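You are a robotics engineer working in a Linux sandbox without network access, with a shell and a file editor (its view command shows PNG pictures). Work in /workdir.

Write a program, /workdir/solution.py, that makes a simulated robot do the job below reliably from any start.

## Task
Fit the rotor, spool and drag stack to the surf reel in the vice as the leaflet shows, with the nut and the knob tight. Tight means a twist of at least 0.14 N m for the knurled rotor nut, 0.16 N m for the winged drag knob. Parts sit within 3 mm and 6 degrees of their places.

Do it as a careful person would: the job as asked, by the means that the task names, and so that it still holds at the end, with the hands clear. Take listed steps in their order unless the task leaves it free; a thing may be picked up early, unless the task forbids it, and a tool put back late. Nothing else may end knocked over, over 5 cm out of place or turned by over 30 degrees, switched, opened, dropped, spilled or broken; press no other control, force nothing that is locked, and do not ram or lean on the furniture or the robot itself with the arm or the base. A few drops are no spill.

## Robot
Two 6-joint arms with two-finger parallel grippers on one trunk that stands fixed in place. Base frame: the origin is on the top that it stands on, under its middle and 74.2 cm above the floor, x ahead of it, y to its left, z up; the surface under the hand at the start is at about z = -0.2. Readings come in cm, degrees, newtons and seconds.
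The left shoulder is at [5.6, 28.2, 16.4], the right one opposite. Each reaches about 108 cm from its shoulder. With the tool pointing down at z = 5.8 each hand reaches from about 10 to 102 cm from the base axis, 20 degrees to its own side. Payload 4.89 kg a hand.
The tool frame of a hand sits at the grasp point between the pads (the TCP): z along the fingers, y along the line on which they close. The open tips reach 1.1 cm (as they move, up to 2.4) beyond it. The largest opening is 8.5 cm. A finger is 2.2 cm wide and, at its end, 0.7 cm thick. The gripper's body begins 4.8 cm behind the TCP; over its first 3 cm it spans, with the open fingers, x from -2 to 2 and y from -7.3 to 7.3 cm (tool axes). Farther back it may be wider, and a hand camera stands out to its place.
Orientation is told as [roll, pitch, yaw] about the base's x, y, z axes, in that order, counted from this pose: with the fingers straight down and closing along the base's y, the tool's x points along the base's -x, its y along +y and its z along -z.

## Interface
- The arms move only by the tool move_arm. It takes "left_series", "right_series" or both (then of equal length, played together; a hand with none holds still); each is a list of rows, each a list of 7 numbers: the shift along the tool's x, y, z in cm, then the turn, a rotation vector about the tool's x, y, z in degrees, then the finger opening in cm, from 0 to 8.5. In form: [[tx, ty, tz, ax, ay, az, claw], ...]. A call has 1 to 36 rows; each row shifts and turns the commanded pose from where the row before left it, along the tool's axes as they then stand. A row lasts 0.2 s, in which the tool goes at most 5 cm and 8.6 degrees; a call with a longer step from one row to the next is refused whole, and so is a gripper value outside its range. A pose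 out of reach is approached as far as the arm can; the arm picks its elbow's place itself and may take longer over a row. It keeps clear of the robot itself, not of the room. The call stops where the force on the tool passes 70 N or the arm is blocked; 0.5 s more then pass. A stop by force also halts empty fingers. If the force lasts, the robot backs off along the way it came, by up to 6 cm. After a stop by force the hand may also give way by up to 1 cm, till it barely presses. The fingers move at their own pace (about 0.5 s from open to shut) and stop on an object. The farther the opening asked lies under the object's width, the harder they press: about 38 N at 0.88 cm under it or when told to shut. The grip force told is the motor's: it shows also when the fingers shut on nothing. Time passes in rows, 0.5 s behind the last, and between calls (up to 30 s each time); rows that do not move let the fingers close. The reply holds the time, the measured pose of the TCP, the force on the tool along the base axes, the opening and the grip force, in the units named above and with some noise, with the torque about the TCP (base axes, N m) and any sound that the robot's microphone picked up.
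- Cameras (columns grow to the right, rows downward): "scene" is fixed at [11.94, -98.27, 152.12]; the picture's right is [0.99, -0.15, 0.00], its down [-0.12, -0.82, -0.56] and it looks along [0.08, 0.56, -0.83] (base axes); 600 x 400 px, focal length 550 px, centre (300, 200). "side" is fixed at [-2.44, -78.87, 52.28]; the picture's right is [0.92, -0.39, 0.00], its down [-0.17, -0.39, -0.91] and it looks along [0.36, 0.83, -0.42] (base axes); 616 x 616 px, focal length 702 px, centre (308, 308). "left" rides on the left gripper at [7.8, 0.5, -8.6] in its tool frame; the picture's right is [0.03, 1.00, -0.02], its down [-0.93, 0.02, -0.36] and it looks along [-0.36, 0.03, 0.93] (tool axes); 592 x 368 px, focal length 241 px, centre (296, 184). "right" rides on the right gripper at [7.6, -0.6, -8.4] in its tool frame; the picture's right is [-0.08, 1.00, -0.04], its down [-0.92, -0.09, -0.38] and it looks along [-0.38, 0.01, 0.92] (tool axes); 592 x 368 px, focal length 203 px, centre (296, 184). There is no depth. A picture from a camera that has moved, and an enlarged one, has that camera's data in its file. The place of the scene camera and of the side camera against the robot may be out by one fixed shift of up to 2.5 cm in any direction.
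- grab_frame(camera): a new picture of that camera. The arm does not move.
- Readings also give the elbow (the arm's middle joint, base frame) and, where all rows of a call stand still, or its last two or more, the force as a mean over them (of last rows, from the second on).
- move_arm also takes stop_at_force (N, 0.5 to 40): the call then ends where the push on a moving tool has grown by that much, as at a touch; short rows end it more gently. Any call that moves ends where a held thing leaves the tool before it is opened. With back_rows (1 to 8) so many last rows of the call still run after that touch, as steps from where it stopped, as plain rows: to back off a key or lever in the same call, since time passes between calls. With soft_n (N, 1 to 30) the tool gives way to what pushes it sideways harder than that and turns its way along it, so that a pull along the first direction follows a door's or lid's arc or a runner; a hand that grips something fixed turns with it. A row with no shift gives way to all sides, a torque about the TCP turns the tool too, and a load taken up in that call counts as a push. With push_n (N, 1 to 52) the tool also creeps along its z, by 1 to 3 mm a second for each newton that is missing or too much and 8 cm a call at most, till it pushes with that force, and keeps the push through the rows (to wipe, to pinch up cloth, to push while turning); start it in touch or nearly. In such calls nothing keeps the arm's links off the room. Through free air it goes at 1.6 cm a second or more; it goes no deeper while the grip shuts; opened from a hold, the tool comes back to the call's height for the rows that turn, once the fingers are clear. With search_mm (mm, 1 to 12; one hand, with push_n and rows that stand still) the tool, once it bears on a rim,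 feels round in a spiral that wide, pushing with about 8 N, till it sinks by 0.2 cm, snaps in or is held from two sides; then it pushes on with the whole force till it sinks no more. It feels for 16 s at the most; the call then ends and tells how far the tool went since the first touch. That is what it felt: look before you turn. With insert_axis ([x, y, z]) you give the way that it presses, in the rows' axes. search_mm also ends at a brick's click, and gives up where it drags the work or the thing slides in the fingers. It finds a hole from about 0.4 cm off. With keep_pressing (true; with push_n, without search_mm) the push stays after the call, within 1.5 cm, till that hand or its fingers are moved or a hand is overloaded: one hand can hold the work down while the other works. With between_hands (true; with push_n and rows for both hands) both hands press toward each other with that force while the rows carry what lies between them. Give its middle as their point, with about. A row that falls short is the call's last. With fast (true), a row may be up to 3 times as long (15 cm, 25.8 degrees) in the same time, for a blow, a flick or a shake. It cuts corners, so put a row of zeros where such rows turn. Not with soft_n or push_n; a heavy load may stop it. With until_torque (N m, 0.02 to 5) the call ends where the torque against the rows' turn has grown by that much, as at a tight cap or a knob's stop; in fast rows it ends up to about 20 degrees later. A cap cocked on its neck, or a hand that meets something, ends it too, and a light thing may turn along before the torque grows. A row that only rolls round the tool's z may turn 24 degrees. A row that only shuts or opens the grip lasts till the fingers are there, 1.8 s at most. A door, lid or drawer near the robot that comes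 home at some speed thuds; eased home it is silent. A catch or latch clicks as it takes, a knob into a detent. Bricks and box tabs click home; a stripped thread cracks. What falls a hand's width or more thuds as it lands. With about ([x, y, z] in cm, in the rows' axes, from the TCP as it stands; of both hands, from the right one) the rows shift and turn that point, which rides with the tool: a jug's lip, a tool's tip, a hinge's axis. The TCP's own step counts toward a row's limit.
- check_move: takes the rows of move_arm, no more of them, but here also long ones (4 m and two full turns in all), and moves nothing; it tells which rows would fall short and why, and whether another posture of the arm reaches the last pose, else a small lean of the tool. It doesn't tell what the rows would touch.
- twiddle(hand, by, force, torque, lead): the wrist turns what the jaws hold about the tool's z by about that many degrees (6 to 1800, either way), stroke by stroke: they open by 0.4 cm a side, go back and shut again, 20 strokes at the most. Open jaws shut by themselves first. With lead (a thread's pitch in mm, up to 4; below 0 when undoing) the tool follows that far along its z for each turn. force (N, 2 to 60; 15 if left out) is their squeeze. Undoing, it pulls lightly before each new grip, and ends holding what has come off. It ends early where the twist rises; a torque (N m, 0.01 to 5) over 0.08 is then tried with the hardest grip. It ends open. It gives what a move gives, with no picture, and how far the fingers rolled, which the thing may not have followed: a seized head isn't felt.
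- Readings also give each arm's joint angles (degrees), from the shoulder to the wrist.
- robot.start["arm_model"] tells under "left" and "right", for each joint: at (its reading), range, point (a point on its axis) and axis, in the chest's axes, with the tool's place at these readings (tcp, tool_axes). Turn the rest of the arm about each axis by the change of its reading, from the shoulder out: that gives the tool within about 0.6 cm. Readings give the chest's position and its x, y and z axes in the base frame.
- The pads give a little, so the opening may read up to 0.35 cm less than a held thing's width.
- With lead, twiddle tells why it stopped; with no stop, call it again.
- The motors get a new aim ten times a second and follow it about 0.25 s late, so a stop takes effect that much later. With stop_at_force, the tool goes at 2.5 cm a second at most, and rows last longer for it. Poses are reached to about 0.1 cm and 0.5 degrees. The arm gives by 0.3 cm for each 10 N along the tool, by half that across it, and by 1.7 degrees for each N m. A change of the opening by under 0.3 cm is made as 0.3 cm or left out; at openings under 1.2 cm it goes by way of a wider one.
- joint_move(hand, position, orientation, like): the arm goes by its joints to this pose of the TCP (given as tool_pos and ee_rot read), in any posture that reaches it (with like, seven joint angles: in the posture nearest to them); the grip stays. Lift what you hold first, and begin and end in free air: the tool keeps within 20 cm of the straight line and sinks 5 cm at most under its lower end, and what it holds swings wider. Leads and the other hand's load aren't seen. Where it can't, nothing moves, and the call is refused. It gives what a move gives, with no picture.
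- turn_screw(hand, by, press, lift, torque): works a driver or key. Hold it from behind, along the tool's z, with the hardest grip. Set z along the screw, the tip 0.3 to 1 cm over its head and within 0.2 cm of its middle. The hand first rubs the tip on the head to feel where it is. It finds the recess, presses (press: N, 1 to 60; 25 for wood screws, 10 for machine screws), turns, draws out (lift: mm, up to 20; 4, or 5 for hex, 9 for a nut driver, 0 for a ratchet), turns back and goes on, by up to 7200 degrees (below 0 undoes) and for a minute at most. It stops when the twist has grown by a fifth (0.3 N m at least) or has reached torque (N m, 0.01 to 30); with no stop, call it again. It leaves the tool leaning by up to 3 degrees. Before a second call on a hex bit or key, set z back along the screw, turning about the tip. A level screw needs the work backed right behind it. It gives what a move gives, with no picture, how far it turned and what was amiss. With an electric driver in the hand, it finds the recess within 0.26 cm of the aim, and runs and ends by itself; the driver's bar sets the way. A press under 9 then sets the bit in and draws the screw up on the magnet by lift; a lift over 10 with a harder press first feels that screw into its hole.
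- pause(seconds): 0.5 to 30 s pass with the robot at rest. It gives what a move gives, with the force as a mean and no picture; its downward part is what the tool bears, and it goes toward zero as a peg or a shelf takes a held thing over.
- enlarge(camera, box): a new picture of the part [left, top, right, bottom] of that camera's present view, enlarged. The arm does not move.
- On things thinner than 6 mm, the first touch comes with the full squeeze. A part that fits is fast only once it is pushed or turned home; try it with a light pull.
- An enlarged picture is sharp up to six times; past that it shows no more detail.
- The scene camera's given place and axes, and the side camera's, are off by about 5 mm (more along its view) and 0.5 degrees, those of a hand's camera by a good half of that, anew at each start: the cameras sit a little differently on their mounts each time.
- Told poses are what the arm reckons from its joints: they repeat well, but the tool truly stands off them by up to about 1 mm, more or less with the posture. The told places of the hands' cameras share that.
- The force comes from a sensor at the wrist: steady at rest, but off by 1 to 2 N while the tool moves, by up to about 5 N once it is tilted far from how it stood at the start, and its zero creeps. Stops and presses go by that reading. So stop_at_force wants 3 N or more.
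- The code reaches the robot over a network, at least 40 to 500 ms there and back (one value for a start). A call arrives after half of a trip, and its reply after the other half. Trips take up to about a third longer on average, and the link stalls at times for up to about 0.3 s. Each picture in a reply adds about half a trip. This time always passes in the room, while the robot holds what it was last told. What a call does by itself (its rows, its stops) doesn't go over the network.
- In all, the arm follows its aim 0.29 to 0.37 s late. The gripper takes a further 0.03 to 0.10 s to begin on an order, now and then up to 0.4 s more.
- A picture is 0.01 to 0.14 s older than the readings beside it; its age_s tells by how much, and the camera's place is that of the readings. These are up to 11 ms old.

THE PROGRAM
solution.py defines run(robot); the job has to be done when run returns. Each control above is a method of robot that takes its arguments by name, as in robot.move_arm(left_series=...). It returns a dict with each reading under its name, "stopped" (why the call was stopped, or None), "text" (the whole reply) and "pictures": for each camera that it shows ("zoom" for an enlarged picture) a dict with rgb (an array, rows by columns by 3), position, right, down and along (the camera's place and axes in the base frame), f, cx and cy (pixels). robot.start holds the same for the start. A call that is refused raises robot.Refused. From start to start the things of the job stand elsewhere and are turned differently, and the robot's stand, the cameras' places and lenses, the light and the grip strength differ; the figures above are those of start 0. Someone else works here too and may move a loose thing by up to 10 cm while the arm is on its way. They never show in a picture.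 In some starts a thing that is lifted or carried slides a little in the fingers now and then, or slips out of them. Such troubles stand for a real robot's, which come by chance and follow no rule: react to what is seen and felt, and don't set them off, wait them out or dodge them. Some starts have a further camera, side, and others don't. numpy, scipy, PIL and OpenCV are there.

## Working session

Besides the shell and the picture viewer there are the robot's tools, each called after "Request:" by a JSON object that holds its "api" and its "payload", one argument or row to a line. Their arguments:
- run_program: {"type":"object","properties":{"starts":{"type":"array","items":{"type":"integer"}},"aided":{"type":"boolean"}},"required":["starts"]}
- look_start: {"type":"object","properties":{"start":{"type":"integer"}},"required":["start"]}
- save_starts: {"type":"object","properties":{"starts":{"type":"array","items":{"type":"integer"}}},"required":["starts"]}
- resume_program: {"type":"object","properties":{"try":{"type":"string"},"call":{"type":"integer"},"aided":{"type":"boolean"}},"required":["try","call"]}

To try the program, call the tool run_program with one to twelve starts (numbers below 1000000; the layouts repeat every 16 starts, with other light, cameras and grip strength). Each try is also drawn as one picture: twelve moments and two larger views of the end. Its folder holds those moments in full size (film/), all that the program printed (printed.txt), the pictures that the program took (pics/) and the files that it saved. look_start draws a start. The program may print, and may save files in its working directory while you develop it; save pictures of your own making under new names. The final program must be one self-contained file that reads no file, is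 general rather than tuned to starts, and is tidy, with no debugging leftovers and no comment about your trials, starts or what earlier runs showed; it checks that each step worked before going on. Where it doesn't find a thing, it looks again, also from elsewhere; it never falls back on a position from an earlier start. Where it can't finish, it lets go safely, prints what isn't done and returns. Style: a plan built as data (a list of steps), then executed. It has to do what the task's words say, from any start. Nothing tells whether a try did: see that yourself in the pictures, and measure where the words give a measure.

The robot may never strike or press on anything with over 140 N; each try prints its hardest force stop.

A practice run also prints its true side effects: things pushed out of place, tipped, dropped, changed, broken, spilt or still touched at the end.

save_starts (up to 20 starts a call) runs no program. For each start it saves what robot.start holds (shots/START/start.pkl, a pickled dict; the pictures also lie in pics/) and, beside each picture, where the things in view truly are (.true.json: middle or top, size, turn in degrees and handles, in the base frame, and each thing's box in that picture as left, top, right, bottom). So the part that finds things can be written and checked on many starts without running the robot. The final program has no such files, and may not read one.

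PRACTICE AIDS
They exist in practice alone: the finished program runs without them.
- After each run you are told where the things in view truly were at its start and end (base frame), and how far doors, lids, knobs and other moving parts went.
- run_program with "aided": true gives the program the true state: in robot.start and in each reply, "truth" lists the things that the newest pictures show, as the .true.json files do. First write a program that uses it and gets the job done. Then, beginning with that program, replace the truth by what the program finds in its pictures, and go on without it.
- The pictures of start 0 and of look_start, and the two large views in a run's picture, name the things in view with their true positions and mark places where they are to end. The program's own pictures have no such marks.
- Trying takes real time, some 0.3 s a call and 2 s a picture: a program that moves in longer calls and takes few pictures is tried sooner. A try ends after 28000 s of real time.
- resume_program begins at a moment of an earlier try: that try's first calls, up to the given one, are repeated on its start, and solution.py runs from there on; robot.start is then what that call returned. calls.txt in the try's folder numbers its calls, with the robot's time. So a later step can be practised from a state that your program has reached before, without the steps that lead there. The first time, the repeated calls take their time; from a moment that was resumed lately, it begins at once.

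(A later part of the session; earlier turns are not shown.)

```bash
cd /workdir && ls && wc -l src/*.py
```

```text
base.py
build.sh
cal0.py
carve.npy
dbg.py
e1.py
e2.py
e3.py
e4.py
ed.py
insp.pkl
kin0.py
lg.py
lib.py
m.png
meas1.py
meas2.py
meas3.py
meas4.py
mkres.py
mont.py
mv.py
off.py
old
ortho.py
ov.sh
pics
pr.py
prof.py
reels.pkl
runs
shots
sm.py
solution.py
src
st.py
start0
sv.py
t1.py
t10.py
t11.py
t12.py
t13.py
t14.py
t15.py
t16.py
t17.py
t18.py
t19.py
t2.py
t20.py
t21.py
t22.py
t23.py
t24.py
t25.py
t26.py
t27.py
t28.py
t29.py
t3.py
t30.py
t31.py
t32.py
t33.py
t34.py
t35.py
t36.py
t37.py
t38.py
t39.py
t4.py
t5.py
t6.py
t7.py
t8.py
t9.py
tab.py
tab2.py
tru.py
tune.py
tune2.py
v1.py
v2.py
x10.py
x11.py
x12.py
x13.py
x14.py
x5.py
x6.py
x7.py
x8.py
x9.py
x_am4.py
x_common.py
x_resume.py
x_trace.py
  112 src/a_geometry.py
   77 src/b1_shapes.py
  233 src/b2_parts.py
  311 src/c_vision.py
  146 src/d_bench.py
  215 src/e_arm.py
  161 src/f_pilot.py
  611 src/g_job.py
   96 src/h_plan.py
 1962 total
```

```bash
cd /workdir && cat src/a_geometry.py src/b1_shapes.py src/b2_parts.py
```

```text
"""Assembles the surf reel in the vice in the order of its leaflet.

Lengths are in cm, angles in degrees, poses are 4 x 4 matrices in the base frame.
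A part's own frame has its origin in the middle of its foot and z along its bore.
"""
import contextlib
import itertools
from dataclasses import dataclass, field
from functools import cache, cached_property

import cv2
import numpy as np
from scipy import ndimage
from scipy.optimize import least_squares
from scipy.spatial.distance import cdist
from scipy.spatial.transform import Rotation

X, Y, Z = np.eye(3)
WIDE_OPEN = 8.5
AMPLE = 4.0   # a gap beyond which more room is of no use
ROOMY = 2.2   # the gap that a hand keeps while it moves fast
TOUCH = 4.5   # the force (N) at which a careful move stops


class Trouble(Exception):
    """A step did not work out as it should."""


class Lost(Trouble):
    """A part is not where it was, or not in the fingers."""


# ---------------------------------------------------------------- geometry

def norm(v):
    return np.linalg.norm(v, axis=-1)


def unit(v):
    return v / (np.linalg.norm(v, axis=-1, keepdims=True) + 1e-12)


def wrap(degrees, period=360):
    return (degrees + period / 2) % period - period / 2


def heading(v):
    return np.degrees(np.arctan2(v[1], v[0]))


def angle_between(a, b):
    return np.degrees(np.arctan2(norm(np.cross(a, b)), a @ b))


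def level(degrees):
    """Level unit vectors with these headings."""
    a = np.radians(degrees)
    return np.stack([np.cos(a), np.sin(a), 0 * a], -1)


def shift(v):
    pose = np.eye(4)
    pose[:3, 3] = v
    return pose


def turn(rotvec):
    pose = np.eye(4)
    pose[:3, :3] = cv2.Rodrigues(np.radians(np.asarray(rotvec, float)))[0]
    return pose


def frame(x, y, z, origin):
    pose = np.eye(4)
    pose[:3] = np.stack([x, y, z, origin], 1)
    return pose


def swivel(a, b):
    """The shortest turn that takes one direction to another."""
    return turn(unit(np.cross(a, b)) * angle_between(a, b))


def rotvec_of(pose):
    return Rotation.from_matrix(pose[:3, :3]).as_rotvec(degrees=True)


def place(pose):
    return pose[:3, 3]


def tilt_of(pose):
    return angle_between(Z, pose[:3, 2])


def inverse(pose):
    return np.linalg.inv(pose)


def carry(pose, points):
    return points @ pose[:3, :3].T + pose[:3, 3]


def grid(*axes):
    return np.stack(np.meshgrid(*axes, indexing="ij"), -1)


def hand_down(position, yaw=0.0):
    """The pose of a tool that points straight down."""
    return shift(position) @ turn(Z * yaw) @ np.diag([-1.0, 1, -1, 1])


# ---------------------------------------------------------------- shapes, as rows of balls (x, y, z, radius)

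def balls(points, radius):
    points = np.reshape(points, (-1, 3))
    return np.c_[points, np.full(len(points), radius)]


def rod(start, end, radius):
    return balls(np.linspace(start, end, int(norm(np.subtract(end, start)) / (0.7 * radius)) + 2), radius)


def block(*bounds, ball=0.3):
    points = grid(*(np.linspace(low + ball, high - ball, int((high - low) / (2.5 * ball)) + 1) for low, high in bounds))
    surface = np.ones(points.shape[:3], bool)
    surface[1:-1, 1:-1, :-1] = False
    return balls(points[surface], ball)


def drum(radius, low, high):
    ball = min(0.4, (high - low) / 2)
    rim = level(np.arange(0, 360, 35 / radius)) * (radius - ball)
    return balls([rim + Z * z for z in np.linspace(low + ball, high - ball, int(high - low) + 2)], ball)


def moved(pose, shape):
    return np.c_[carry(pose, shape[:, :3]), shape[:, 3]]


def swollen(shape, margin):
    return shape + [0, 0, 0, margin]


def corners_of(boxes):
    return boxes[:, np.arange(3), grid(*[(0, 1)] * 3).reshape(-1, 3)]


def bounds_of(shape):
    return np.c_[(shape[:, :3] - shape[:, 3:]).min(0), (shape[:, :3] + shape[:, 3:]).max(0)]


def gap_between(shape, other):
    return np.min(cdist(shape[:, :3], other[:, :3]) - shape[:, 3:] - other[:, 3], initial=AMPLE)


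def gaps_to_boxes(boxes, pose, shape):
    """The gaps between a shape's nearer balls and boxes that stand at this pose, each (low, high) along x, y and z."""
    local = moved(inverse(pose), shape)
    beyond = np.maximum(boxes[..., 0].min(0) - local[:, :3], local[:, :3] - boxes[..., 1].max(0))
    local = local[beyond.max(1) - local[:, 3] < AMPLE]
    outside = np.abs(local[:, None, :3] - boxes.mean(2)) - np.ptp(boxes, axis=2) / 2
    return np.min(norm(np.maximum(outside, 0)) + np.minimum(outside.max(2), 0) - local[:, 3:], axis=1)


def finger_reach(opening):
    """How far the fingertips stand beyond the TCP; they swing forward on an arc as they shut."""
    return np.sqrt(5.71 ** 2 - ((opening - 1.27) / 2) ** 2) - 3.27


def finger_boxes(opening):
    """Boxes round the fingers and their links in the tool's frame, the two pads first."""
    pad, tip = opening / 2, finger_reach(opening)
    one = np.array([[(-1.1, 1.1), (pad, pad + 0.7), (tip - 3.8, tip)],
                    [(-0.9, 0.9), (pad, pad + 1.4), (tip - 4.2, tip - 0.7)],
                    [(-1.9, 1.9), (pad, pad + 3.2), (tip - 6.5, tip - 4.2)],
                    [(-2.0, 2.0), (0, 4.8 + 0.6 * pad), (tip - 7.8, tip - 6.5)],
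                    [(-2.0, 2.0), (0, 6.2 + 0.26 * pad), (-9.5, tip - 7.8)]])
    other = one.copy()
    other[:, 1] = -one[:, 1, ::-1]
    return np.stack([one, other], 1).reshape(-1, 3, 2)


def hand_boxes(opening):
    """Boxes round the whole hand: the fingers, the body, and the camera with its bracket."""
    body, camera = [(-3.8, 3.8), (-3.8, 3.8), (-16, -8)], [(-5.5, 10.7), (-2.2, 2.2), (-14, -7.6)]
    return np.concatenate([finger_boxes(opening), [body, camera]])


# ---------------------------------------------------------------- the parts

ALL, NEAR, FAR = 0, 1, -1


@dataclass(frozen=True)
class Edge:
    """An edge of a part: points on it, their tangents, the side on which a camera sees it, its unevenness."""
    points: np.ndarray
    tangents: np.ndarray
    side: int = ALL
    rough: float = 0.0

    def seen_from(self, eye):
        facing = (np.cross(self.tangents, Z) * unit(eye - self.points)).sum(1)
        seen = (self.side == ALL) | (self.side * facing > 0.05)
        return self.points[seen], self.tangents[seen]


@dataclass(frozen=True)
class Flanks:
    """The two outlines of a round or oval body: points along its middle, and its radii there along x, y and z."""
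    points: np.ndarray
    radii: np.ndarray
    rough: float = 0.0

    def seen_from(self, eye):
        out = self.radii * unit(self.radii * np.cross(np.gradient(self.points, axis=0), eye - self.points))
        flanks = np.array([self.points + out, self.points - out])
        return flanks.reshape(-1, 3), unit(np.gradient(flanks, axis=1)).reshape(-1, 3)


def barrel(radius, low, high, rough=0.0):
    return Flanks(np.linspace(Z * low, Z * high, int(7 * (high - low)) + 2), np.array([radius, radius, 0]), rough)


def ring(radius, height, side=ALL, rough=0.0):
    out = level(np.arange(0, 360, 6 / radius ** 0.5))
    return Edge(out * radius + Z * height, np.cross(Z, out), side, rough)


def curve(points, side=ALL, rough=0.0):
    return Edge(points, unit(np.gradient(points, axis=0)), side, rough)


def rotor_arm(side):
    end = level(np.arange(0, 360, 15)) * [.65, .34, 0] + [0, 3.76 * side, 5.4]
    middles = np.linspace([0, 3.72 * side, 2], [0, 3.76 * side, 5.3], 25)
    return Flanks(middles, np.linspace([.93, .38, 0], [.65, .34, 0], 25)), curve(end, FAR)


def rectangle(x, y, middle, side):
    corners = np.array([[x, -y, 0], [x, y, 0], [-x, y, 0], [-x, -y, 0]]) + middle
    return [curve(np.linspace(a, b, int(8 * norm(b - a)))[1:-1], side) for a, b in zip(corners, np.roll(corners, -1, 0))]


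@dataclass(frozen=True)
class Colour:
    """A range of colours: the hue with its spread, and bounds for saturation and brightness."""
    hue: float = 0
    spread: float = 180
    saturation: tuple = (0, 1)
    brightness: tuple = (30, 1000)

    def likeness(self, hsv):
        """1 for colours in the range, falling off to 0 outside it."""
        hue, saturation, brightness = np.moveaxis(hsv, -1, 0)
        off = (np.maximum(np.abs(wrap(hue - self.hue)) - self.spread, 0) / 6,
               (saturation - np.clip(saturation, *self.saturation)) / 0.08,
               (brightness - np.clip(brightness, *self.brightness)) / 20)
        return np.exp(-sum(v ** 2 for v in off))


RED = Colour(0, 12, (.6, 1))
ORANGE = Colour(10, 14, (.42, 1))
COPPER = Colour(30, 8, (.42, 1))
GOLD = Colour(45, 13, (.25, 1))
GREEN = Colour(150, 20, (.3, 1))
BLUE = Colour(226, 20, (.3, 1))
BLACK = Colour(saturation=(0, .35), brightness=(0, 85))
SILVER = Colour(saturation=(0, .16), brightness=(95, 1000))
PALE = Colour(saturation=(0, .2))
SEAL = Colour(345, 40, (.1, 1))


@dataclass(frozen=True)
class Band:
    """A flat ring of one colour on a part's upper side."""
    inner: float
    outer: float
    height: float
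    colour: Colour


@dataclass(frozen=True)
class Grip:
    """A way to hold a part: its width there, the heights between which the fingertips end, the hand's turns."""
    width: float
    low: float
    high: float = np.inf
    yaws: tuple = tuple(range(0, 360, 10))
    aside: tuple = (0, 0)
    demerit: float = 0.0
    floor: float = -0.52   # how low the corners of slanting pads may come

    def tool(self, yaw, tilt, floor):
        """The tool's pose in the part's frame, or None if the fingertips cannot get low enough above this floor."""
        ahead = np.clip(tilt / 40, -0.5, 0.5)
        height = max(self.low, max(floor, self.floor) + (1.1 - abs(ahead)) * abs(np.sin(np.radians(tilt))))
        if height > self.high:
            return None
        return hand_down([*self.aside, height], yaw) @ turn(Y * tilt) @ shift([ahead, 0, -finger_reach(self.width)])


class Pinch(Grip):
    """A hold on a thin part that lies flat, where only the low corners of slanting pads get down beside it."""

    def tool(self, yaw, tilt, floor):
        if not 30 <= abs(tilt) <= 40:
            return None
        return hand_down(Z * self.low, yaw) @ turn(Y * tilt) @ shift([np.sign(tilt), 0, -finger_reach(self.width)])


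class Dab(Grip):
    """Shut fingertips set on top of a part, to drag it out of a place where they cannot get round it."""

    def tool(self, yaw, tilt, floor):
        return hand_down([*self.aside, self.low], yaw) @ turn(Y * tilt) @ shift([np.sign(tilt), 0, -finger_reach(0)])


@dataclass(frozen=True, eq=False)
class Part:
    name: str
    radius: float
    height: float
    edges: tuple
    bands: tuple = ()
    grips: tuple = ()
    shape: np.ndarray = None
    yaws: tuple = (0,)           # the turns about its bore in which it looks different
    telltales: tuple = ()        # further bands on it or round it, which tell it from things of like look
    recognised_at: float = .56   # how well outline and colours together have to match
    top: tuple = (0, 0, 1)       # where its top points: elsewhere than up if this stands for a part that has toppled

    @property
    def toppled(self):
        return self.top[2] < 1

    @cached_property
    def body(self):
        return drum(self.radius, 0, self.height) if self.shape is None else self.shape

    @cached_property
    def dabs(self):
        """The dabs as far off its middle as they may be without tipping it."""
        asides = 0.75 * (self.radius - 0.65 * self.height) * level(np.arange(0, 360, 90))[:, :2]
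        return tuple(Dab(0, self.height + .35, aside=aside, demerit=3.3) for aside in asides)

    def middle(self, pose):
        return carry(pose, Z * self.height / 2)


def drag_disc(name, colour, **more):
    return Part(name, 1.65, .15, (ring(1.64, .13, FAR), ring(1.64, .06, NEAR, .02), ring(.37, .13, rough=.02)),
                (Band(.35, 1.65, .15, colour),), RIM_GRIPS, **more)


RIM_GRIPS = Grip(3.28, -.36, -.2), Pinch(3.28, .2, demerit=2)
BEARING = Part(
    "pinion bearing", 1.1, .8,
    (ring(.93, .81), ring(.70, .81), ring(1.08, .8, FAR), ring(1.1, .02, NEAR)),
    (Band(.93, 1.1, .8, SILVER), Band(.7, .93, .8, SEAL), Band(.52, .7, .8, SILVER)), (Grip(2.2, .25, .55),))
CLUTCH = Part(
    "roller clutch", 1.4, 1.55,
    (ring(1.35, 1.2, rough=.05), ring(1.25, 1.2, rough=.02), ring(.75, 1.53, FAR), ring(.75, 1.2, NEAR), ring(.6, 1.55)),
    (Band(.75, 1.34, 1.2, SILVER), Band(.54, .75, 1.5, GOLD)), (Grip(2.72, .45, .8),))
HOOD = Part(
    "clutch hood", 1.9, 1.85,
    (ring(1.9, 1.78), ring(.81, 1.79, NEAR), ring(1.9, .04, NEAR), barrel(1.9, .1, 1.7)),
    (Band(.8, 1.9, 1.8, ORANGE),), (Grip(3.8, .9, 1.3),))
BAIL = Flanks(level(np.arange(-75, 76, 3)) @ [[3.84, 0, .65], Y * 4.12, Z] + [.23, 0, 5.19], np.full(3, .07), .02)
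ROTOR = Part(
    "surf reel rotor", 4.3, 5.8,
    (ring(2.7, 2.04, FAR), ring(2.68, 0, NEAR), ring(.51, 1.89, NEAR), ring(.68, 2.17), BAIL,
     *rotor_arm(1), *rotor_arm(-1)),
    (Band(.58, 2.7, 2.2, BLUE),), tuple(Grip(.89, 4, 4.5, (0, 180), (0, y)) for y in (3.87, -3.87)),
    np.concatenate([drum(2.7, 0, 2.2), rod((0, 3.8, 1), (0, 3.8, 5.3), .6), rod((0, -3.8, 1), (0, -3.8, 5.3), .6),
                    balls(BAIL.points, .15)]), tuple(range(0, 360, 10)), recognised_at=.35)
NUT = Part(
    "knurled rotor nut", 1.1, 1.4,
    (ring(1.08, 1.4, rough=.03), ring(.65, 1.4), ring(1.08, 0, NEAR, .03), barrel(1.09, .1, 1.3)),
    (Band(.58, 1.08, 1.4, GOLD),), (Grip(2.2, .5, 1),), telltales=(Band(1.55, 1.9, .8, PALE),))
CLICK = Part(
    "click wheel", 1.1, .8,
    (ring(1.05, .8, rough=.06), ring(.455, .8), ring(.33, .68, FAR)),
    (Band(.42, 1.03, .8, GREEN),), (Grip(2.2, .2, .55),))
SPOOL = Part(
    "surf reel spool", 3.05, 4.35,
    (ring(2.96, 4.16), ring(1.85, 4.35), ring(3.05, .02, NEAR), ring(.31, 2.34)),
    (Band(1.86, 2.98, 4.3, SILVER),), (Grip(5.9, 3.4, 3.8),))
CARBON = drag_disc("carbon drag disc", BLACK)
STEEL = drag_disc("steel drag disc", SILVER)
BRONZE = drag_disc("bronze drag disc", COPPER, recognised_at=.35)
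PLATE = Part(
    "pressure plate", 1.65, .6,
    (ring(1.65, .18, FAR), ring(1.65, .08, NEAR, .02), ring(.88, .58, rough=.02), ring(.38, .58, rough=.02)),
    (Band(.35, 1.65, .3, RED),), RIM_GRIPS)
KNOB = Part(
    "winged drag knob", 2.1, 2.3,
    (ring(1.81, .95), ring(1.54, .95), ring(2.1, .79, FAR), ring(2.09, .62, NEAR), *rectangle(1.85, .47, Z * 2.22, FAR)),
    (Band(1.81, 2.1, .9, BLACK), Band(1.5, 1.81, .95, GOLD)),
    (*(Grip(.98, 1.25, 1.8, (0, 180), (x, 0), .4 * x * x, floor=1.2) for x in (0, 1, -1, 1.6, -1.6)),
     Grip(3.7, 1.25, 1.8, (90, 270), demerit=.4, floor=1.1), Grip(4.2, .35, .55, demerit=.8)),
    yaws=tuple(range(0, 180, 10)), telltales=(Band(.5, 1.3, .95, Colour(saturation=(0, .3))),), recognised_at=.3)

# The reel's frame has its origin at the tip of the shaft and x towards the vice.
SHAFT_HEIGHT = 16.6
SHAFT = Part("shaft", 2, 0, (ring(2, -7.61), ring(1.22, -7.61), ring(.5, -7.99, NEAR), barrel(.5, -7.2, -5.3),
                             ring(.3, -3.78, NEAR), barrel(.3, -3.6, -1.3), ring(.12, 0)))
VICE = Part("vice", 0, 0, tuple(rectangle(3.4, 4.5, [10.6, 0, .6 - SHAFT_HEIGHT], ALL)))
REEL_MARKS = ((BLUE, 0, -10.6), (BLUE, 1.5, -10.6), (BLUE, 4.5, -10.3), (BLUE, 6, -9.8), (BLUE, 7.5, -9.3),
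              (GOLD, 0, -6.3), (GOLD, 0, -4.8))   # colour, x, z
REEL_SHAPE = moved(shift(-Z * SHAFT_HEIGHT), np.concatenate([
    *(rod((-.5, 0, z), (1.4, 0, z), 1.9) for z in (3.4, 4.8, 6.2)), drum(2, 7, 9),                      # body
    rod((3, 0, 5.6), (9.5, 0, 7.9), .6), rod((9.5, 0, 7), (9.5, 0, 10.6), .8),                          # stem, foot
    rod((.9, -1.7, 5.4), (.9, 2.1, 5.4), .8), rod((.9, 2.4, 5.4), (.9, 3.7, 5.4), .55),                 # axle
    rod((.9, 3.8, 5.4), (-4.6, 4.8, 2.9), .35), rod((-4.6, 4.8, 2.9), (-4.6, 6, 2.9), .4),              # crank
    rod((-4.6, 7, 2.9), (-4.6, 7.5, 2.9), 1.25),                                                        # its knob
    block((7.2, 14), (-4.5, 4.5), (0, .6)), balls(grid([8.2, 13.1], [-3.6, 3.6], [.6]), .5),            # plate, bolts
    block((8.3, 13), (-2.6, 2.6), (.6, 9)),                                                             # jaws
    rod((11.8, -3, 7), (11.8, -5, 7), .7), rod((11.8, -4.9, 4), (11.8, -4.9, 10), .35)]))               # screw
```

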